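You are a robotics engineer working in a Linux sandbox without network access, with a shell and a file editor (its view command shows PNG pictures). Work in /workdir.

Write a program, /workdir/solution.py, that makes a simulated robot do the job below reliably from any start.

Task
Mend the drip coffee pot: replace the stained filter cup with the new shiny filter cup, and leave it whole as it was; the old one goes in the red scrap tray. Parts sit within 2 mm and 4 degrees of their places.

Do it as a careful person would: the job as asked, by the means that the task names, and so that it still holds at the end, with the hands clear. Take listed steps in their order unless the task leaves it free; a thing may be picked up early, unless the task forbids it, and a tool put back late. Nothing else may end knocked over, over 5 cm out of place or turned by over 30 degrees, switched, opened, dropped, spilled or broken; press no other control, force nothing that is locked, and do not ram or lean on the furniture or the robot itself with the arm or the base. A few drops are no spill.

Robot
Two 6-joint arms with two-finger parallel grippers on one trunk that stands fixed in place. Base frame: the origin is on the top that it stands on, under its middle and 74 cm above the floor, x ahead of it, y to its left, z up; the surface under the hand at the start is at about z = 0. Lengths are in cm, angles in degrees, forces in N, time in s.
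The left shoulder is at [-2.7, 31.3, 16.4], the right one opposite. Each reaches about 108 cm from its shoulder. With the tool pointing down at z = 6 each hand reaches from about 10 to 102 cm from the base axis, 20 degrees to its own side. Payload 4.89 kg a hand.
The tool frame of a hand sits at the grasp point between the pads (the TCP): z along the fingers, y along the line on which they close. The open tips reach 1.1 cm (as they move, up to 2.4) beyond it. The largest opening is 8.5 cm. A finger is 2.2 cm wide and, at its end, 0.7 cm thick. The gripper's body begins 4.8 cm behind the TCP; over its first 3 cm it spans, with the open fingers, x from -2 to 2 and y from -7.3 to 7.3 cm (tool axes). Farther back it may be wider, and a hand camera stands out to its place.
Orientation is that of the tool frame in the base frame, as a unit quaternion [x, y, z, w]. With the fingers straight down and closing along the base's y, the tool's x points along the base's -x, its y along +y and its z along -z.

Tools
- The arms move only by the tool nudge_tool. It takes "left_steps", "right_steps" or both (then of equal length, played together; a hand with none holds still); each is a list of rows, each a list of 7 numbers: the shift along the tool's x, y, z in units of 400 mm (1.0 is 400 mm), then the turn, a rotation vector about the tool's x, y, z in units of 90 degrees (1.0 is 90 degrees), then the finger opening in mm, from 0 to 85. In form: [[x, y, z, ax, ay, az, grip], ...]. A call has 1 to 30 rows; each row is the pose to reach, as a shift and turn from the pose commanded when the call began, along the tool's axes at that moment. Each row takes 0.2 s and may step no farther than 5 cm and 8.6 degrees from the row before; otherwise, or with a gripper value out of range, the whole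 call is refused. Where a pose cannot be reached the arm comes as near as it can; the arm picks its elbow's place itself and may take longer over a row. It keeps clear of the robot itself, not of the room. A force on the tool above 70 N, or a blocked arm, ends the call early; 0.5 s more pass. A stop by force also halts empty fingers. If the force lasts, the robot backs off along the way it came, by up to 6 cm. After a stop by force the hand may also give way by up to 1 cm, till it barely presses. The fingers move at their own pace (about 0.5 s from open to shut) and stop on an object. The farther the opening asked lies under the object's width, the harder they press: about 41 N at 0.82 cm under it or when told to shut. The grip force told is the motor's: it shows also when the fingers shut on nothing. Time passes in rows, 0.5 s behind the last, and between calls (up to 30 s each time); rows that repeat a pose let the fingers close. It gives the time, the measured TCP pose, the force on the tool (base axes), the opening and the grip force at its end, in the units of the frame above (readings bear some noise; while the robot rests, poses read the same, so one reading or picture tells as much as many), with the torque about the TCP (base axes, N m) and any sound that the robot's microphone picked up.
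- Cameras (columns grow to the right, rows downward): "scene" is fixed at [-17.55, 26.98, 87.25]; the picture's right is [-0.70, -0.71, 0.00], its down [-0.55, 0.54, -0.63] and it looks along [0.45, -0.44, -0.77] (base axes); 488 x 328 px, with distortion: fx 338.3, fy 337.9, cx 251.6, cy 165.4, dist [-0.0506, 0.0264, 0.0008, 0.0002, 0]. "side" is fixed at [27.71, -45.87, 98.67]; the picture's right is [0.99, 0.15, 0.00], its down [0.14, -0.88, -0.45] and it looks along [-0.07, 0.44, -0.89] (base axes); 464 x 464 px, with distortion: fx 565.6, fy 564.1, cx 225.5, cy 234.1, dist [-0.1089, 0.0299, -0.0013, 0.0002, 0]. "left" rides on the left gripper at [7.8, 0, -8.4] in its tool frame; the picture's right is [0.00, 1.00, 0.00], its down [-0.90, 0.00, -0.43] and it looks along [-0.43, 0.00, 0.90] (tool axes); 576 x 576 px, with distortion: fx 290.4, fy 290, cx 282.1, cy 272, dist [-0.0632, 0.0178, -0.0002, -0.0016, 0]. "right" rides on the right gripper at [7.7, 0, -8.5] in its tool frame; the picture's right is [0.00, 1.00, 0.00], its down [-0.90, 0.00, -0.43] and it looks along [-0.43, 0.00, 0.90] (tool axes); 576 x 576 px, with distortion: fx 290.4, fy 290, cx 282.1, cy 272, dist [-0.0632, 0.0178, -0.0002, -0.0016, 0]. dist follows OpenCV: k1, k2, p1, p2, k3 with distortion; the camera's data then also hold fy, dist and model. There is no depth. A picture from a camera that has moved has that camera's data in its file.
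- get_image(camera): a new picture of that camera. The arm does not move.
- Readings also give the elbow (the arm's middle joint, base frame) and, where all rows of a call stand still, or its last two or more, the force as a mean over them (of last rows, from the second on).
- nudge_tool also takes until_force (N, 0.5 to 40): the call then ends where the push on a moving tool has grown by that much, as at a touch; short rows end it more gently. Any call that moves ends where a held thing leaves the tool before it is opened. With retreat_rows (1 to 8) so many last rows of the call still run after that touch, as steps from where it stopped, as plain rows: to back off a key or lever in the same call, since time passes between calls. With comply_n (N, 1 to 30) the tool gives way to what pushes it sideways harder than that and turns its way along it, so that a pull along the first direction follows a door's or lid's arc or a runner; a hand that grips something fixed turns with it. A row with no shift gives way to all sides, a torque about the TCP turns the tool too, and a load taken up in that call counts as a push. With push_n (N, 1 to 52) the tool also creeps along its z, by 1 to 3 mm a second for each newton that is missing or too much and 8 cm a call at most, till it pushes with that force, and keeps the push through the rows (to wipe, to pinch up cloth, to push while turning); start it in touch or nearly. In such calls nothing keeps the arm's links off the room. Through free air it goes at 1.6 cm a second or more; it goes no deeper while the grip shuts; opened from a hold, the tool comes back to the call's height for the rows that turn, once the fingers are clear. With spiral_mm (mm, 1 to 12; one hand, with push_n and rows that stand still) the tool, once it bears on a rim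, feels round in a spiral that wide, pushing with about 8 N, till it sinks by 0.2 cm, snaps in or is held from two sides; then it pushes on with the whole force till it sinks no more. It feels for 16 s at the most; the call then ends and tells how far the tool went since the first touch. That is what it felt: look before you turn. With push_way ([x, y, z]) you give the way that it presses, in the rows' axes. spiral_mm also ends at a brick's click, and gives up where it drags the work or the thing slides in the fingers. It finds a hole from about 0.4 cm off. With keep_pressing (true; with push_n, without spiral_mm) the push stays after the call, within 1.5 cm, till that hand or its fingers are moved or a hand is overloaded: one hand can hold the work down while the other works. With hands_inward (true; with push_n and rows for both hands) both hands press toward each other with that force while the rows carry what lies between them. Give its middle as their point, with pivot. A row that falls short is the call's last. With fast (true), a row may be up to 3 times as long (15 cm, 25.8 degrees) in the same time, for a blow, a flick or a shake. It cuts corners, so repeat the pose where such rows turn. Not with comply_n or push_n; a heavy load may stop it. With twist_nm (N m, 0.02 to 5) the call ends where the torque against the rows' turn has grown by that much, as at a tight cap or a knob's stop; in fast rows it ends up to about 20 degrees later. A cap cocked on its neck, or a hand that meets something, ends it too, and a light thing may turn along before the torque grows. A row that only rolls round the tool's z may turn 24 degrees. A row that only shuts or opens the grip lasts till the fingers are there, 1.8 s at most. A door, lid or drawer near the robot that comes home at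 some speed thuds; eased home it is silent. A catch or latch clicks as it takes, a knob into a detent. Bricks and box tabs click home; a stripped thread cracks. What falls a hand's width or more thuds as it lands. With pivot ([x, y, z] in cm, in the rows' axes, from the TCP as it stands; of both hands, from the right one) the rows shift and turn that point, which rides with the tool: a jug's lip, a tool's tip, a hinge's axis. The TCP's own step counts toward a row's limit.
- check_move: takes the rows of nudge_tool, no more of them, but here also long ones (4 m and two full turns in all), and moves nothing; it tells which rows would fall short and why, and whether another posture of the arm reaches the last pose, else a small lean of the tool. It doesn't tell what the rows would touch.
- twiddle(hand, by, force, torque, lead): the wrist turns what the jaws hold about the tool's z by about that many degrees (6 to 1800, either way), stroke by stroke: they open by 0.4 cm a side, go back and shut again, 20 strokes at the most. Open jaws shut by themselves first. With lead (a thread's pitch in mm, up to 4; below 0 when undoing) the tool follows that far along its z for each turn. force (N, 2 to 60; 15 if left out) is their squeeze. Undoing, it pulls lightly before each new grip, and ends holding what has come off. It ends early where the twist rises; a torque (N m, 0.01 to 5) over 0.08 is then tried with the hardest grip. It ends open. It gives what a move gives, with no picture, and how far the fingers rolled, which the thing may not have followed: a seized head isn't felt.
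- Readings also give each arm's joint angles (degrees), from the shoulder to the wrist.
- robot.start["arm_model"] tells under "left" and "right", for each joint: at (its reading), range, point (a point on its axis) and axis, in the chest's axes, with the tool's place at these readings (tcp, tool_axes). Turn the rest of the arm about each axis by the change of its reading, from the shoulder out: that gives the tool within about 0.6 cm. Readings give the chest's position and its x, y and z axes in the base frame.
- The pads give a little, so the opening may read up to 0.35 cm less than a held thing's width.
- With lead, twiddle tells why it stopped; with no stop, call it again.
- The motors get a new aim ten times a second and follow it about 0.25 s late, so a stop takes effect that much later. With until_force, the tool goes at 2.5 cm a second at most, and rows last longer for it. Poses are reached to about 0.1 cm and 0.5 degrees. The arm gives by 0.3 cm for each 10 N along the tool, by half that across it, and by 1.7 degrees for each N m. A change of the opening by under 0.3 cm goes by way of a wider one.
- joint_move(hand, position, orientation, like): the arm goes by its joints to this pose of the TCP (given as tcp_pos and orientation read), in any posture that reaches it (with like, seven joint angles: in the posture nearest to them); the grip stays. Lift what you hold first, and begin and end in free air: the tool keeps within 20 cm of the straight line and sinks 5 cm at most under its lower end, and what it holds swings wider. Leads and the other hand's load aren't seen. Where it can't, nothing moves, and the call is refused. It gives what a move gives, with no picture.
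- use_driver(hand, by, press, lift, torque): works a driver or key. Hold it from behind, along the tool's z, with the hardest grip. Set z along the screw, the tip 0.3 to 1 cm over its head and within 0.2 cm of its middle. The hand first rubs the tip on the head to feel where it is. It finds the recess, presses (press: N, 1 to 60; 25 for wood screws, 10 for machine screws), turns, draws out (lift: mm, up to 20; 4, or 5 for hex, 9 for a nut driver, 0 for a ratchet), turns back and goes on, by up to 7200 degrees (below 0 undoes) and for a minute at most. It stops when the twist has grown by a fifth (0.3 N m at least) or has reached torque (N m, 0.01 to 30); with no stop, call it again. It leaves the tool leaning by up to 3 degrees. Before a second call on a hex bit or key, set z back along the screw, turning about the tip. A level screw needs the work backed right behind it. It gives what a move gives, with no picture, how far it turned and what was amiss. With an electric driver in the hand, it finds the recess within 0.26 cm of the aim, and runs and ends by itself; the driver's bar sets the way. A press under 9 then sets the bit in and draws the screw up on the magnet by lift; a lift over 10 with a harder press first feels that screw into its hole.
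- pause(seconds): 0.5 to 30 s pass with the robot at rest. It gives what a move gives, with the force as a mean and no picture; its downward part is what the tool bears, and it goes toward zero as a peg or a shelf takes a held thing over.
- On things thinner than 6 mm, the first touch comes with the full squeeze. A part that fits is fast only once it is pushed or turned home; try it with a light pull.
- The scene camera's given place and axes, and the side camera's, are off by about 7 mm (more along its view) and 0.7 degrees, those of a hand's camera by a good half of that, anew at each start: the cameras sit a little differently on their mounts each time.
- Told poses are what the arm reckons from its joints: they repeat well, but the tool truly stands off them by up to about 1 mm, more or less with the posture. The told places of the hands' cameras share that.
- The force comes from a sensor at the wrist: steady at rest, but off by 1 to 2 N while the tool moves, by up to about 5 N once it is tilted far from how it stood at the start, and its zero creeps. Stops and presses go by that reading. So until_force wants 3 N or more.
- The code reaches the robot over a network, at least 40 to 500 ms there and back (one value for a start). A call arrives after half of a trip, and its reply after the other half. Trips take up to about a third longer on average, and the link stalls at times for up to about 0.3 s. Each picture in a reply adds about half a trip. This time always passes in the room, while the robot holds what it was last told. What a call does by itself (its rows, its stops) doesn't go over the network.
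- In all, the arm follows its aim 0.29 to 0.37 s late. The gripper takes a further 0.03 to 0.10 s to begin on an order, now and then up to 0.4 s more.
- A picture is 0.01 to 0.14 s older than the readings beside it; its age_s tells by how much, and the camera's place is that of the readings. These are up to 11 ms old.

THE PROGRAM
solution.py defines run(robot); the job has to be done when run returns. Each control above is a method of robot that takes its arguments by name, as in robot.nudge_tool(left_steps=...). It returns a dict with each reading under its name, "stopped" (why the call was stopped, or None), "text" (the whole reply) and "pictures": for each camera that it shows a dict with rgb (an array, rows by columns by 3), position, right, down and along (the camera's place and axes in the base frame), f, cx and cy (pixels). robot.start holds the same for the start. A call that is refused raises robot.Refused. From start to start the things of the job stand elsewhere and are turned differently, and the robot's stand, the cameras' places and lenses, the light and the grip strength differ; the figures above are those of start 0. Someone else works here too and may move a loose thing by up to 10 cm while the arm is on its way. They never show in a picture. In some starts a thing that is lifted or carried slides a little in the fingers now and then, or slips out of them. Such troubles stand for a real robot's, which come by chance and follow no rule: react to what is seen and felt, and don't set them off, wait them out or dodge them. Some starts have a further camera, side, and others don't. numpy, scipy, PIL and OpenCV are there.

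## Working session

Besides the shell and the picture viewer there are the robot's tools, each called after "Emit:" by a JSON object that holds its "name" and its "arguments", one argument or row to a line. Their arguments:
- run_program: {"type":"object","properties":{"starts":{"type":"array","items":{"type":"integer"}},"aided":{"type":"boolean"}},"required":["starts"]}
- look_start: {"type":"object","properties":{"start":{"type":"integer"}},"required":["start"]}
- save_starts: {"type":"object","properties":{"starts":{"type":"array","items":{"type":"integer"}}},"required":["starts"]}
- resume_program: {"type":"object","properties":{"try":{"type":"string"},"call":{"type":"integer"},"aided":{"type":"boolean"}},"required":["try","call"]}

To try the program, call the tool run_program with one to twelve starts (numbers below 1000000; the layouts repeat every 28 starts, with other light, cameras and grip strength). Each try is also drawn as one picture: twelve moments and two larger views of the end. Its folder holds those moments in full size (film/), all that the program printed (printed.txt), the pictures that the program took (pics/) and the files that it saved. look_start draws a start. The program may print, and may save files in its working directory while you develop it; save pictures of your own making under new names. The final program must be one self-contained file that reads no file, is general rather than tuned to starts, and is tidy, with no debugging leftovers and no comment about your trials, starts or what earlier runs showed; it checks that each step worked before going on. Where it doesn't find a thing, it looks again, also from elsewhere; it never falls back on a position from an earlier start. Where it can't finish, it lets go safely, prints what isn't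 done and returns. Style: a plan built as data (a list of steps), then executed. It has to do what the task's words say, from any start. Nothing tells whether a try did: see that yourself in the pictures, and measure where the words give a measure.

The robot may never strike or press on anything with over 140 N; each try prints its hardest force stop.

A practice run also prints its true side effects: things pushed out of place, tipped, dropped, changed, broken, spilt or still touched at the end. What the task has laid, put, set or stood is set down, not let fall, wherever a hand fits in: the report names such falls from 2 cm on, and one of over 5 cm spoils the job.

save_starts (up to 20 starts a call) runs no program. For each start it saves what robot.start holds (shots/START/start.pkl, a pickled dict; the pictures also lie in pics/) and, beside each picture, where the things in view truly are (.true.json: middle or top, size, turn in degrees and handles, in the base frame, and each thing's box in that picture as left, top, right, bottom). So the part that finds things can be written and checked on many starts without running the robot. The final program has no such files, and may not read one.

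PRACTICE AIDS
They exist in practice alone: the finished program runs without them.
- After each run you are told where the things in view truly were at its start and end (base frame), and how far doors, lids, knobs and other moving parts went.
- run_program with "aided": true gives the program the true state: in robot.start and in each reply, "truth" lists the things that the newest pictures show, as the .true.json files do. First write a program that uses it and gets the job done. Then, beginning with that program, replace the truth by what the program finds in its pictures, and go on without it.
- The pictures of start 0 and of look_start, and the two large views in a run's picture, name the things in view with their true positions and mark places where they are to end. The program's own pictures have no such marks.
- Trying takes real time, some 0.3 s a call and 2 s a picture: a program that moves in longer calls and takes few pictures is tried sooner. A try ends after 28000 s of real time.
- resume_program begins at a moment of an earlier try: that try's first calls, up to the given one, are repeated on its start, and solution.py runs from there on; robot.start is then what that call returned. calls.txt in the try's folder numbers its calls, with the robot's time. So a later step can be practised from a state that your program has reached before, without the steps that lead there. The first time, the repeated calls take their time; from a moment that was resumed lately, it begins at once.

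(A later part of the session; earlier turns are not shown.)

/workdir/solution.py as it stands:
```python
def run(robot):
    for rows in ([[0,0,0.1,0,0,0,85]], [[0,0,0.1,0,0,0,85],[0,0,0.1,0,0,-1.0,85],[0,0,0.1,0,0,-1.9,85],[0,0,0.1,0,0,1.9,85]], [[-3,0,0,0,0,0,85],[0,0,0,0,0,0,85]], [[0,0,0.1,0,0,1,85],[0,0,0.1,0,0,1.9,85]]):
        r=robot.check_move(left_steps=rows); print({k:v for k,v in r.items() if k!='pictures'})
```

```bash
cd /workdir && ls && cat build.sh && wc -l src/* && cat src/a_vision.py
```

```text
build.sh
dev
mont.py
pics
runs
shots
solution.py
src
src_v1
start0
summ.py
#!/bin/bash
cd /workdir; cat src/a_vision.py src/b_hand.py src/c_job.py > solution.py; cp solution.py dev/sol.py
[ "$1" = dev ] && cat src/z_hook.py >> solution.py
python -c "import ast;ast.parse(open('/workdir/solution.py').read())"; wc -l solution.py
  451 src/a_vision.py
  106 src/b_hand.py
  488 src/c_job.py
   35 src/x_tip.py
   55 src/z_hook.py
 1135 total
"""Mend a drip coffee pot: exchange its stained filter cup for the new one.

The pot carries, from the bottom up, a filter cup, a press disc, a spreader dish and a lid. All are
round, so each is found by matching the circular edges of its shape in the hand camera's pictures.
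Lengths are in cm and angles in degrees; a part's "foot" is the middle of its underside.
"""
import math
from collections import namedtuple

import cv2
import numpy as np
from scipy.optimize import least_squares
from scipy.spatial.transform import Rotation

# ---------------------------------------------------------------------------------------------
# The things of the job
# ---------------------------------------------------------------------------------------------

UP = np.array([0.0, 0.0, 1.0])
UPRIGHT = Rotation.identity()

ALL_ROUND, NEAR_SIDE, FAR_SIDE = 0, 1, -1
Ring = namedtuple('Ring', 'radius height side', defaults=[ALL_ROUND])
Band = namedtuple('Band', 'radius bottom top')


def circles(radii, heights, density):
    """Points round some circles about the z axis, their outward directions and their circle's index."""
    counts = [int(density * (0.5 + radius / 6)) for radius in radii]
    angles = np.concatenate([(np.arange(count) + 0.5) * 2 * np.pi / count for count in counts])
    index = np.repeat(np.arange(len(counts)), counts)
    outward = np.stack([np.cos(angles), np.sin(angles), 0 * angles], -1)
    return np.array(radii)[index, None] * outward + np.array(heights)[index, None] * UP, outward, index


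class Rings(list):
    """A part seen from above: the circular edges that show clearly."""

    def edges(self, eyes, density):
        """Edge points, their directions and whether each eye sees them, all in the part's frame."""
        radii, heights, sides = np.array(self, float).T
        points, outward, index = circles(radii, heights, density)
        sight = eyes[:, None] - points
        facing = (sight * outward).sum(-1) / sight[..., 2]
        side = sides[index]
        seen = np.select([side == NEAR_SIDE, side == FAR_SIDE], [facing > -0.3, facing < 0.02], True)
        for ring in self:
            rise = ring.height - heights[index]
            across = apart(points + sight * (rise / sight[..., 2])[..., None], 0) - ring.radius
            seen &= (rise <= 0.01) | np.where(ring.radius >= radii[index], across < -0.2, across > 0.2)
        return np.broadcast_to(points, sight.shape), np.cross(UP, outward), seen


class Body(list):
    """A part seen from any side: cylinders round one axis."""

    def edges(self, eyes, density):
        """Edge points, their directions and whether each eye sees them, all in the part's frame."""
        tall = [band for band in self if band.top - band.bottom > 0.5]
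        rims = [(band.radius, (band.bottom + band.top) / 2) for band in self if band not in tall]
        rims += [(band.radius, end) for band in tall if band.radius > 0.5 for end in (band.bottom, band.top)]
        on_rims, outward, _ = circles(*zip(*rims), density)
        radii, heights = np.array([(side * band.radius, height) for band in tall for side in (-1, 1)
                                   for height in np.arange(band.bottom + 0.2, band.top, 12 / density)]).T
        sideways = np.cross(UP, eyes) / apart(eyes, 0)[:, None]
        on_flanks = sideways[:, None] * radii[:, None] + heights[:, None] * UP
        points = np.hstack([np.broadcast_to(on_rims, (len(eyes), *on_rims.shape)), on_flanks])
        directions = np.vstack([np.cross(UP, outward), np.tile(UP, (len(radii), 1))])

        (x, y, z), (dx, dy, dz) = np.moveaxis(points, -1, 0), np.moveaxis(eyes[:, None] - points, -1, 0)
        nearest = -(x * dx + y * dy) / (dx * dx + dy * dy + 1e-9)
        seen = np.ones(x.shape, bool)
        for band in self:
            ends = [np.maximum((end - z) / (dz + 1e-9), 0) for end in (band.bottom + 0.05, band.top - 0.05)]
            at = np.clip(nearest, np.minimum(*ends), np.maximum(*ends))
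            seen &= (ends[0] == ends[1]) | (np.hypot(x + at * dx, y + at * dy) > band.radius - 0.05)
        return points, directions, seen

    def drop(self, turn):
        """How far the part reaches below its foot when it is turned so."""
        upward = turn.apply(UP)[2]
        return max(band.radius * math.sqrt(max(0, 1 - upward ** 2)) - end * upward
                   for band in self for end in (band.bottom, band.top))


Part = namedtuple('Part', [
    'rings', 'body', 'radius', 'height',
    'seat',     # height of its foot over the pot's foot when it is in place
    'play',     # how far it can sit from the pot's axis
    'grip',     # height of the grasp point over its foot
    'width',    # finger opening when it is held
    'opening',  # finger opening on the way to and from it
    'rests',    # tilts at which it can lie when it has tipped over
    'waist',    # height over its foot at which it is gripped across when it has tipped over
], defaults=[0, 0, None, None, None, (), None])

CUP = Part(Rings([Ring(3.005, 6.8), Ring(2.685, 6.8), Ring(2.675, 0.43), Ring(3.81, 1.82)]),
           Body([Band(3.1, 0, 1.55), Band(3.8, 1.55, 1.82), Band(3.0, 1.82, 6.8)]),
           radius=3.8, height=6.8, seat=5.2, play=0.08,
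           grip=4.5, width=6.0, opening=8.5, rests=(99, 180), waist=4.3)
PARTS = {
    'pot': Part(Rings([Ring(3.52, 6.85), Ring(3.275, 6.65)]), Body([Band(4.3, 0, 6.8)]),
                radius=4.3, height=6.8),
    'stained cup': CUP,
    'new cup': CUP,
    'disc': Part(Rings([Ring(2.63, 0.29), Ring(0.69, 4.8, FAR_SIDE)]),
                 Body([Band(2.63, 0, 0.3), Band(0.22, 0.3, 3.7), Band(0.69, 3.7, 5.0)]),
                 radius=2.6, height=5.0, seat=5.6, play=0.15,
                 grip=5.5, width=1.4, opening=2.3, rests=(113,), waist=0.15),
    'dish': Part(Rings([Ring(3.105, 1.4), Ring(2.42, 1.4), Ring(0.637, 2.54, FAR_SIDE)]),
                 Body([Band(2.6, 0, 1.15), Band(3.1, 1.15, 1.4), Band(0.64, 1.6, 2.6)]),
                 radius=3.1, height=2.6, seat=10.8, play=0.15,
                 grip=3.3, width=1.28, opening=2.5, rests=(154,), waist=1.3),
    'lid': Part(Rings([Ring(3.5, 0.33, NEAR_SIDE), Ring(0.88, 4.36, FAR_SIDE)]),
                Body([Band(3.5, 0, 0.8), Band(0.9, 3.1, 4.5)]),
                radius=3.5, height=4.5, seat=11.4, play=0.25,
                grip=5.3, width=1.8, opening=2.8, rests=(130,), waist=0.4),
}
SPOUT_REACH = 7.7
BOARD_SIZE, BOARD_TOP = np.array([33.0, 16.0]), 0.8
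TRAY_SIZE, TRAY_FLOOR, TRAY_RIM = np.array([12.5, 12.5]), 0.4, 2.8


def heading(angle):
    return np.array([math.cos(math.radians(angle)), math.sin(math.radians(angle)), 0.0])


def at_height(point, z):
    return np.array([point[0], point[1], z], float)


def apart(a, b):
    """Horizontal distance."""
    return np.linalg.norm((np.asarray(a) - b)[..., :2], axis=-1)


def limited(shift, length):
    """The horizontal part of a shift, cut to at most this length."""
    shift = at_height(shift, 0)
    return shift * min(1.0, length / max(np.linalg.norm(shift), 1e-9))


class Rectangle(namedtuple('Rectangle', 'centre yaw size')):
    """The board or the tray; its centre lies on the face that things stand on."""

    def axes(self):
        return np.array([heading(self.yaw), heading(self.yaw + 90)])

    def point(self, along, across):
        return self.centre + np.array([along, across]) @ self.axes()

    def depth(self, points):
        """How far points lie inside the outline; negative outside."""
        return (self.size / 2 - np.abs((points - self.centre) @ self.axes().T)).min(-1)


# ---------------------------------------------------------------------------------------------
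# Pictures
# ---------------------------------------------------------------------------------------------

class View:
    """A picture, its camera's model and the pose of the hand that took it."""

    def __init__(self, picture, mount=np.zeros(6), hand=None):
        self.picture = picture
        self.rgb = np.ascontiguousarray(picture['rgb'])
        self.matrix = np.array([[picture['f'], 0, picture['cx']],
                                [0, picture.get('fy', picture['f']), picture['cy']], [0, 0, 1.0]])
        self.dist = np.array(picture.get('dist', [0] * 5), float)
        self.hand = hand    # (position, rotation, opening)
        self.covers = []    # (centre, radius) of level discs that hide what lies behind them
        self.remount(mount)
        self.tone = cv2.GaussianBlur(np.sqrt(self.rgb.astype(np.float32) + 8), (0, 0), 0.7)
        self.edges = edge_field(self.tone)

    def remount(self, mount):
        """Correct the camera's told place by a shift and a turn in its own axes."""
        told = np.array([self.picture[key] for key in ('right', 'down', 'along')], float).T
        self.axes = told @ Rotation.from_rotvec(mount[3:], degrees=True).as_matrix()
        self.eye = np.array(self.picture['position'], float) + told @ mount[:3]

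    def project(self, points):
        local = (points - self.eye) @ self.axes
        depth = np.maximum(local[..., 2], 1e-3)
        x, y = local[..., 0] / depth, local[..., 1] / depth
        r2 = np.minimum(x * x + y * y, 4.0)
        k1, k2, p1, p2, k3 = self.dist
        scale = 1 + r2 * (k1 + r2 * (k2 + r2 * k3))
        u = x * scale + 2 * p1 * x * y + p2 * (r2 + 2 * x * x)
        v = y * scale + p1 * (r2 + 2 * y * y) + 2 * p2 * x * y
        return np.stack([u, v], -1) * np.diag(self.matrix)[:2] + self.matrix[:2, 2]

    def in_frame(self, pixels, margin):
        size = np.array(self.rgb.shape[1::-1])
        return ((pixels > margin) & (pixels < size - 1 - margin)).all(-1)

    def unhidden(self, points):
        """Which points are hidden neither by the fingers nor by one of the covers."""
        clear = np.ones(points.shape[:-1], bool)
        if self.hand is not None:
            position, rotation, opening = self.hand
            local = (points - position) @ rotation.as_matrix()
            sight = (self.eye - position) @ rotation.as_matrix() - local
            for face in (1.25, -1.25):
                cross = local + sight * ((face - local[..., 0]) / sight[..., 0])[..., None]
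                between = (np.abs(cross[..., 1]) < opening / 2 - 0.15) & (cross[..., 2] > -3.5)
                clear &= (local[..., 0] > face) | (cross[..., 2] > 2.55) | between
        for centre, radius in self.covers:
            share = (centre[2] - points[..., 2]) / (self.eye[2] - points[..., 2])
            cross = points + (self.eye - points) * share[..., None]
            clear &= (share <= 0) | (apart(cross, centre) > radius + 0.2)
        return clear

    def erase(self, part, foot):
        """Wipe out the edges of an upright part that is accounted for."""
        for band in part.body:
            rims, _, _ = circles([band.radius + 0.3] * 2, [band.bottom, band.top + 0.2], 32)
            hull = cv2.convexHull(np.clip(self.project(foot + rims), -999, 9999).astype(np.int32))
            cv2.fillConvexPoly(self.edges, hull, (0, 0))


def edge_field(tone):
    """Edge direction per pixel as (cos, sin) of the doubled angle, fading to 0 where there is none."""
    smooth = cv2.GaussianBlur(tone, (0, 0), 0.7)
    gx = cv2.Sobel(smooth, cv2.CV_32F, 1, 0, scale=1 / 8)
    gy = cv2.Sobel(smooth, cv2.CV_32F, 0, 1, scale=1 / 8)
    energy = (gx * gx + gy * gy).mean(2) + 0.12 ** 2
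    return np.dstack([(gx * gx - gy * gy).mean(2), (2 * gx * gy).mean(2)]) / energy[..., None]


def sample(image, pixels):
    pixels = np.clip(pixels, -9, 9999).astype(np.float32)
    return cv2.remap(image, pixels[..., 0], pixels[..., 1], cv2.INTER_LINEAR)


def grid(centre, half, step):
    """A level square of points; x grows with the column and y with the row."""
    span = np.arange(-round(half / step), round(half / step) + 1) * step
    x, y = np.meshgrid(span, span)
    return centre + np.dstack([x, y, 0 * x])


# ---------------------------------------------------------------------------------------------
# Finding the tray and the board
# ---------------------------------------------------------------------------------------------

def is_red(colours):
    r, g, b = np.moveaxis(colours.astype(float), -1, 0)
    return (r > 1.55 * g) & (r > 1.4 * b) & (r > 50) & (g - b < 0.25 * (r - g) + 5)


def find_tray(view, near, half):
    """The largest red patch of about the tray's size, and the share of the tray that it fills."""
    step = 0.3
    points = grid(at_height(near, TRAY_RIM / 2), half, step)
    red = is_red(sample(view.rgb, view.project(points))).astype(np.uint8)
    red = cv2.morphologyEx(red, cv2.MORPH_CLOSE, np.ones((3, 3), np.uint8))
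    best, best_share = None, 0.0
    for contour in cv2.findContours(red, cv2.RETR_EXTERNAL, cv2.CHAIN_APPROX_SIMPLE)[0]:
        (column, row), sides, yaw = cv2.minAreaRect(contour)
        share = cv2.contourArea(cv2.convexHull(contour)) * step ** 2 / TRAY_SIZE.prod()
        if share > best_share and max(sides) * step < 1.5 * TRAY_SIZE.max():
            centre = points[0, 0] + step * np.array([column, row, 0])
            best, best_share = Rectangle(at_height(centre, TRAY_FLOOR), yaw, TRAY_SIZE), share
    return best, best_share


def find_board(view, near, half):
    """The board's outline as it best fits the picture's edges, and the share of it that shows."""
    step = 0.3
    points = grid(at_height(near, BOARD_TOP), half + BOARD_SIZE[0] / 2, step)
    pixels = view.project(points)
    edges = edge_field(sample(view.tone, pixels)) * view.in_frame(pixels, 8)[..., None]
    edges = edges.astype(np.float32)
    offsets = grid(np.zeros(3), np.linalg.norm(BOARD_SIZE) / 2 + 1, step)
    best, best_score = None, -1.0
    for yaw in np.arange(0, 180, 1.5):
        board = Rectangle(np.zeros(3), yaw, BOARD_SIZE)
        inside = BOARD_SIZE / 2 - np.abs(offsets @ board.axes().T)
        line = np.exp(-0.5 * (inside.min(-1) / 0.3) ** 2)
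        kernel = (line * np.sign(inside[..., 1] - inside[..., 0]) / line.sum()).astype(np.float32)
        along = edges @ heading(2 * yaw)[:2].astype(np.float32)
        scores = cv2.filter2D(along, -1, kernel, borderType=cv2.BORDER_CONSTANT)
        if scores.max() > best_score:
            centre = points.reshape(-1, 3)[scores.argmax()]
            best, best_score = Rectangle(centre, yaw, BOARD_SIZE), float(scores.max())
    return best, best_score


# ---------------------------------------------------------------------------------------------
# Finding round parts
# ---------------------------------------------------------------------------------------------

Edges = namedtuple('Edges', 'points pixels normals weights')


def outline(view, shape, feet, turn, density):
    """For each foot: the shape's edge points in its own frame, their pixels, normals and visibility."""
    axes = turn.as_matrix()
    points, directions, seen = shape.edges((view.eye - feet) @ axes, density)
    placed = feet[:, None] + points @ axes.T
    pixels = view.project(placed)
    tangents = view.project(placed + 0.01 * directions @ axes.T) - pixels
    normals = np.stack([tangents[..., 1], -tangents[..., 0]], -1)
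    normals /= np.linalg.norm(normals, axis=-1, keepdims=True) + 1e-9
    return points, pixels, normals, seen & view.unhidden(placed)


def match(views, shape, feet, turn=UPRIGHT, rough=False):
    """For each foot, how well the pictures' edges run along the part's outline (at most 1)."""
    fields = [cv2.GaussianBlur(view.edges, (0, 0), 1.8) if rough else view.edges for view in views]
    density, scores = 12 if rough else 32, []
    for first in range(0, len(feet), 500):
        total = count = 0
        for view, field in zip(views, fields):
            _, pixels, normals, seen = outline(view, shape, feet[first:first + 500], turn, density)
            edges = sample(field, pixels)
            nx, ny = normals[..., 0], normals[..., 1]
            agreement = edges[..., 0] * (nx * nx - ny * ny) + edges[..., 1] * 2 * nx * ny
            total, count = total + (agreement * seen).sum(-1), count + seen.sum(-1)
        scores.append(total / np.maximum(count, 0.4 * density * len(views)))
    return np.concatenate(scores)


def search(view, rings, near, half, allowed=None):
    """The best foot of an upright part within a square round a place, and its score."""
    step = 0.004 * max(view.eye[2] - near[2], 20)
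    feet = grid(near, half, step).reshape(-1, 3)
    if allowed is not None:
        feet = feet[allowed(feet)]
    if not len(feet):
        return near, 0.0
    scores = match([view], rings, feet)
    return feet[scores.argmax()], float(scores.max())


def trace(view, rings, foot, turn, reach):
    """The picture's edge points that lie within reach (pixels) of the part's outline."""
    points, pixels, normals, seen = (rows[0] for rows in outline(view, rings, foot[None], turn, 96))
    seen &= view.in_frame(pixels, reach + 3)
    points, pixels, normals = points[seen], pixels[seen], normals[seen]
    if not len(points):
        return Edges(points, pixels, normals, np.zeros(0))
    offsets = np.arange(-reach - 1, reach + 1.01, 0.25)
    lines = pixels[:, None] + offsets[:, None] * normals[:, None]
    tangents = np.stack([-normals[:, 1], normals[:, 0]], -1)[:, None]
    profile = np.mean([sample(view.tone, lines + k * tangents) for k in (-1, 0, 1)], axis=0) ** 2
    slope = np.sqrt(((profile[:, 4:] - profile[:, :-4]) ** 2).mean(-1))
    before, here, after = slope[:, :-2], slope[:, 1:-1], slope[:, 2:]
    contrast = here ** 2 / (4 * profile[:, 3:-3].mean(-1))
    strength = (here >= before) * (here > after) * contrast / (contrast + 0.2 ** 2)
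    offsets = offsets[3:-3]
    best = np.arange(len(points)), (strength * np.exp(-(offsets / reach) ** 2)).argmax(1)
    bend = np.minimum(before[best] - 2 * here[best] + after[best], -1e-6)
    shift = offsets[best[1]] + 0.25 * np.clip(0.5 * (before[best] - after[best]) / bend, -1, 1)
    return Edges(points, pixels + shift[:, None] * normals, normals, strength[best])


def misfit(view, edges, foot, turn=UPRIGHT):
    """Weighted distances (pixels) of traced edges from the outline of a part in this pose."""
    pixels = view.project(foot + edges.points @ turn.as_matrix().T)
    return np.sqrt(edges.weights) * ((pixels - edges.pixels) * edges.normals).sum(-1)


def softened(residuals):
    """Residuals scaled so that stray edges count little."""
    return np.sign(residuals) * 0.5 * np.sqrt(np.log1p((residuals / 0.5) ** 2))


def fit(views, rings, foot, turn=UPRIGHT, free_height=False, free_tilt=False):
    """Refine a part's foot and turn so that its outline lies on the edges in all the views."""
    give = np.array([9, 9, 1 if free_height else 0.01] + [20 if free_tilt else 0.01] * 2)

    def pose(change):
        return foot + change[:3], turn * Rotation.from_rotvec([*change[3:], 0], degrees=True)

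    def residuals(change, traces):
        distances = [misfit(view, edges, *pose(change)) for view, edges in zip(views, traces)]
        return np.r_[softened(np.concatenate(distances)), change / give]

    change = np.zeros(5)
    for reach in (3.5, 2.5, 2.0):
        traces = [trace(view, rings, *pose(change), reach) for view in views]
        change = least_squares(residuals, change, x_scale=[0.1, 0.1, 0.1, 1, 1], max_nfev=15,
                               args=(traces,)).x
    return pose(change)


def tilt_of(turn):
    return math.degrees(math.acos(np.clip(turn.apply(UP)[2], -1, 1)))


def tilted(tilt, bearing):
    """The turn that tips the vertical over toward a bearing."""
    return Rotation.from_rotvec(tilt * heading(bearing + 90), degrees=True)


def busiest(views, points, share):
    """That share of the points round which the pictures show most edges."""
    busy = 0
    for view in views:
        strong = (np.linalg.norm(view.edges, axis=-1) > 0.5).astype(np.float32)
        busy += np.sqrt(sample(cv2.GaussianBlur(strong, (0, 0), 10), view.project(points[:, None]))[:, 0])
    return points[busy >= np.quantile(busy, 1 - share)]


def best_poses(views, shape, options, count=6):
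    """The best few of many poses, refined in all directions, as (score, foot, turn).

    options: (turn, feet) pairs.
    """
    rough = []
    for turn, feet in options:
        scores = match(views, shape, feet, turn, rough=True)
        rough += [(scores[index], feet[index], turn) for index in np.argsort(-scores)[:10]]
    rough.sort(key=lambda pose: -pose[0])
    picked = []
    for _, foot, turn in rough:
        if len(picked) < count and all(np.linalg.norm(foot - other) > 1.0 for other, _ in picked):
            picked.append((foot, turn))
    refined = [fit(views, shape, foot, turn, free_height=True, free_tilt=True) for foot, turn in picked]
    return [(float(match(views, shape, foot[None], turn)[0]), foot, turn) for foot, turn in refined]


def solve_mount(sightings):
    """The hand camera's mount correction under which all sightings of each part agree.

    sightings: for each part (rings, [(view, foot as seen in that view), ...]).
    Gives the correction and each part's foot.
    """
    traces = [[(view, trace(view, rings, foot, UPRIGHT, 2.0)) for view, foot in seen]
              for rings, seen in sightings]
    guess = np.array([np.mean([foot for _, foot in seen], axis=0) for _, seen in sightings])

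    def residuals(unknowns, weigh):
        mount, shifts = unknowns[:6], unknowns[6:].reshape(-1, 3)
        terms = [mount / 0.4, shifts[:, 2] / 0.03]
        for foot, part_traces in zip(guess + shifts, traces):
            for view, edges in part_traces:
                view.remount(mount)
                terms.append(0.4 * weigh(misfit(view, edges, foot)))
        return np.concatenate(terms)

    unknowns = np.zeros(6 + guess.size)
    for weigh in (lambda distances: distances / 2, softened):
        unknowns = least_squares(residuals, unknowns, args=(weigh,)).x
    for part_traces in traces:
        for view, _ in part_traces:
            view.remount(unknowns[:6])
    return unknowns[:6], guess + unknowns[6:].reshape(-1, 3)
```

```bash
cd /workdir && cat src/b_hand.py src/z_hook.py src/x_tip.py
```

```text
# ---------------------------------------------------------------------------------------------
# A hand and its camera
# ---------------------------------------------------------------------------------------------

FINGER_REACH = 2.4      # how far the fingertips can stand out beyond the grasp point
FULLY_OPEN = 8.5
TOUCH_FORCE = 4


class Setback(Exception):
    """A move or a check didn't work out; another attempt may."""


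def pointing_down(yaw):
    return Rotation.from_euler('z', yaw, degrees=True) * Rotation.from_quat([0, 1, 0, 0])


class Hand:
    """Moves one gripper in the base frame and takes its camera's pictures."""

    def __init__(self, robot, side):
        self.robot, self.side = robot, side
        self.readings = robot.start
        self.asked_opening = FULLY_OPEN
        self.mount = np.zeros(6)
        self.load = None    # name of the part in the fingers
        chest = np.array(robot.start['chest axes'], float)
        first_joint = robot.start['arm_model'][side]['point'][0]
        self.base = at_height(robot.start['chest position'] + first_joint @ chest, 0)

    @property
    def position(self):
        return np.array(self.readings[self.side + '_tcp_pos'], float)

    @property
    def rotation(self):
        return Rotation.from_quat(self.readings[self.side + '_orientation'])

    @property
    def opening(self):
        return self.readings[self.side + '_opening']

    @property
    def yaw(self):
        backward = self.rotation.apply([-1, 0, 0])
        return math.degrees(math.atan2(backward[1], backward[0]))

    def look(self):
        picture = self.robot.get_image(camera=self.side)['pictures'][self.side]
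        return View(picture, self.mount, (self.position, self.rotation, self.opening))

    def play(self, poses, **options):
        """Send (position, rotation) poses as rows; gives why the arm stopped, if it did."""
        for first in range(0, len(poses), 30):
            back = self.rotation.inv()
            rows = [[*(back.apply(position - self.position) / 40).tolist(),
                     *((back * rotation).as_rotvec(degrees=True) / 90).tolist(),
                     10 * self.asked_opening] for position, rotation in poses[first:first + 30]]
            self.readings = self.robot.nudge_tool(**{self.side + '_steps': rows}, **options)
            stopped = self.readings['stopped']
            if self.load and (self.opening < PARTS[self.load].width / 2 or 'left the tool' in str(stopped)):
                lost, self.load = self.load, None
                raise Setback(f'the {lost} slipped out of the fingers')
            if stopped:
                return stopped
        return None

    def follow(self, waypoints, pace=4.0, opening=None, feel=False, exact=True):
        """Go through (position, rotation) waypoints at pace cm a row; True if a touch ended it."""
        if opening is not None:
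            self.asked_opening = opening
        poses = [(self.position, self.rotation)]
        for goal, goal_rotation in waypoints:
            position, rotation = poses[-1]
            turn = (rotation.inv() * goal_rotation).as_rotvec(degrees=True)
            count = math.ceil(max(np.linalg.norm(goal - position) / pace, np.linalg.norm(turn) / 7, 0.1))
            poses += [(position + share * (goal - position),
                       rotation * Rotation.from_rotvec(share * turn, degrees=True))
                      for share in np.arange(1, count + 1) / count]
        stopped = self.play(poses[1:] + poses[-1:], **({'until_force': TOUCH_FORCE} if feel else {}))
        if stopped and feel and 'as was asked' in stopped:
            return True
        if stopped:
            raise Setback(f'the arm was stopped: {stopped}')
        if exact and np.linalg.norm(self.position - waypoints[-1][0]) > 0.5:
            raise Setback('the arm fell short of its goal')
        return False

    def go(self, position, yaw, **manner):
        return self.follow([(position, pointing_down(yaw))], **manner)

    def rise(self, z, **manner):
        """Go straight up to this height, unless the hand is there already."""
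        if self.position[2] < z - 0.1:
            self.follow([(at_height(self.position, z), self.rotation)], **manner)

    def set_opening(self, opening):
        self.asked_opening = opening
        self.play([(self.position, self.rotation)] * 3)

    def shake(self):
        """A few short, quick strokes up and down."""
        low, high = (self.position, self.rotation), (self.position + 0.8 * UP, self.rotation)
        self.play([high, low] * 3, fast=True)



# ---- development hook ----
import pickle, sys
_run = run
_N={'lid':'drip pot lid','dish':'water spreader dish','disc':'coffee press disc','stained cup':'stained filter cup','new cup':'shiny filter cup','pot':'drip pot'}
def run(robot):
    LOG=[]; TRUE={}; out=open('trace.txt','w'); J=[]
    np.set_printoptions(precision=2,suppress=True,linewidth=200)
    def say(*a): print(*a,file=out,flush=True)
    def who():
        f=sys._getframe(2); n=[]
        while f:
            if isinstance(f.f_locals.get('self'),Job): n.append(f.f_code.co_name); J[:]=[f.f_locals['self']]
            f=f.f_back
        return '/'.join(n[::-1])
    def note(r):
        for t in r.get('truth') or []: TRUE[t['name']]=t
    ol,op=Hand.look,Hand.play; calls=[0]
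    gi,nt=robot.get_image,robot.nudge_tool
    class R:
        start=robot.start; Refused=robot.Refused
        def get_image(s,**k): r=gi(**k); note(r); calls[0]+=1; s.last=r; return r
        def nudge_tool(s,**k): r=nt(**k); note(r); calls[0]+=1; return r
        def __getattr__(s,n): return getattr(robot,n)
    rb=R()
    def look(s):
        v=ol(s); w=who(); j=J[0]
        LOG.append(dict(tag=w,cam={k:x for k,x in v.picture.items() if k!='rgb'},truth=rb.last.get('truth'),p=s.position,q=s.rotation.as_quat(),opening=s.opening,held=s.load,mount=s.mount,feet=dict(j.feet),stack=list(j.stack),hang=j.hang,board=j.board and tuple(j.board),tray=j.tray and tuple(j.tray),call=calls[0]))
        pickle.dump(LOG,open('log.pkl','wb')); say(calls[0],'PIC',len(LOG)-1,w); return v
    def play(s,poses,**k):
        w=who()
        try: return op(s,poses,**k)
        finally:
            r=s.readings; h=''
            if s.load and _N[s.load] in TRUE:
                t=TRUE[_N[s.load]]; h='HELD err %s tilt %s'%(J[0].held_foot()-np.r_[t['centre'][:2],t['foot_top_z'][0]],t['tilt'])
            say(calls[0],w.split('/',1)[-1],'t%.0f'%r['time'],poses[-1][0],'err',s.position-poses[-1][0],'yaw %.0f'%s.yaw,'op',s.opening,'F',r[s.side+'_contact_force'],str(r['stopped'] or '')[:30],h,[l for l in r['text'].split('\n') if 'heard' in l] or '')
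    Hand.look,Hand.play=look,play
    def wrap(name,fmt):
        f=globals()[name]
        def g(*a,**k):
            r=f(*a,**k); say('    ',name,fmt(a,r)); return r
        globals()[name]=g
    nm=lambda rings:next((k for k,p in PARTS.items() if p.rings is rings),'?')
    wrap('search',lambda a,r:'%s half %s d %s score %.2f'%(nm(a[1]),a[3],r[0]-a[2],r[1]))
    wrap('fit',lambda a,r:'%s n%d %s d %s tilt %.1f'%(nm(a[1]),len(a[0]),r[0],r[0]-a[2],tilt_of(r[1])))
    wrap('solve_mount',lambda a,r:r[0]); wrap('find_tray',lambda a,r:(r[0] and r[0].centre,round(r[1],2))); wrap('find_board',lambda a,r:(r[0].centre,r[0].yaw,round(r[1],2)))
    lo=Job.lower
    def lower(s,*a,**k): r=lo(s,*a,**k); say('  LOWER',s.hand.load,'%.2f'%r,'hang',s.hang); return r
    Job.lower=lower
    pr=print
    def p2(*a): pr(*a,'@%d'%calls[0]); say('!!!',*a)
    globals()['print']=lambda *a,**k: pr(*a,**k) if k else p2(*a)
    _run(rb)

def leaning(yaw,lean): return Rotation.from_rotvec(np.cross(UP,heading(yaw))*lean,degrees=True)*pointing_down(yaw)
def tip_over(job,name,first,last,spot,h=None):
    hand=job.hand; part=PARTS[name]; sg=np.sign(job.tray.centre[1]); yaw=90*sg
    job.sight(name); foot=job.feet[name]; h=h or part.height-0.5
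    R=leaning(0,first); z=R.apply([0,0,1]); g=foot+h*UP-z*(1.0 if part is CUP else 1.5)
    job.travel(g+9*UP,0,opening=8.5 if part is CUP else 3.5)
    hand.follow([(g+9*UP,R),(g-4*z,R)]); hand.follow([(g,R)],pace=0.5,feel=True); hand.set_opening(0)
    hand.follow([(g+15*UP,R)],pace=1.5); hand.follow([(g+15*UP,leaning(0,0)),(spot+22*UP,leaning(yaw,0)),(spot+22*UP,leaning(yaw,last))],pace=2,exact=False)
    print(name,'joints',hand.readings[hand.side+'_joint angles'],hand.opening)
    hand.follow([(spot+2*UP,leaning(yaw,last))],pace=0.5,feel=True,exact=False); print('down',hand.position)
    hand.set_opening(8.5); p=hand.position-5*hand.rotation.apply([0,0,1])
    hand.follow([(p,hand.rotation),(at_height(p,25),hand.rotation),(at_height(p,25),leaning(yaw,0)),(at_height(p,25),leaning(0,0))],exact=False)
    job.feet[name]=spot
    for v in zip(range(3),job.views_round(job.board.centre)): pass
    job.travel(spot+[7,0,16],0); job.look(); job.travel(spot+[0,0,14],0); job.look(); job.travel(spot+[4,-6*sg,14],0); job.look()
def tips(job):
    b=job.board; sg=np.sign(job.tray.centre[1]); c=b.centre
    tip_over(job,'lid',-35,70,job.feet['lid']-[0,sg*1,0])
    tip_over(job,'dish',-40,70,job.feet['dish']-[0,sg*1,0])
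def tips2(job):
    b=job.board; sg=np.sign(job.tray.centre[1]); c=b.centre
    tip_over(job,'new cup',-25,60,c+[-4,sg*12,0],4.5)
    tip_over(job,'disc',-25,60,c+[4.5,sg*12,0])
def choose(job):
    if job.hand.side=='left':
        for s in PLAN0[4:6]: s.action(job,*s.arguments)
        tips(job)
    else:
        job.pick('lid'); sp=at_height(job.board.centre+[16,0,0],0); job.carry_over(sp,0); job.set_down('lid',sp,0)
        job.pick('dish'); job.carry_over(job.tray.centre,0); job.set_down('dish',job.tray.centre,0)
        job.pick('disc'); sp=job.board.centre+[4.8,12.5,0]; job.carry_over(sp,0); job.set_down('disc',sp,0)
        tips2(job)
PLAN0=PLAN; ATTEMPTS=1
PLAN=PLAN[:4]+[Step('tip',choose),PLAN[-1]]
```

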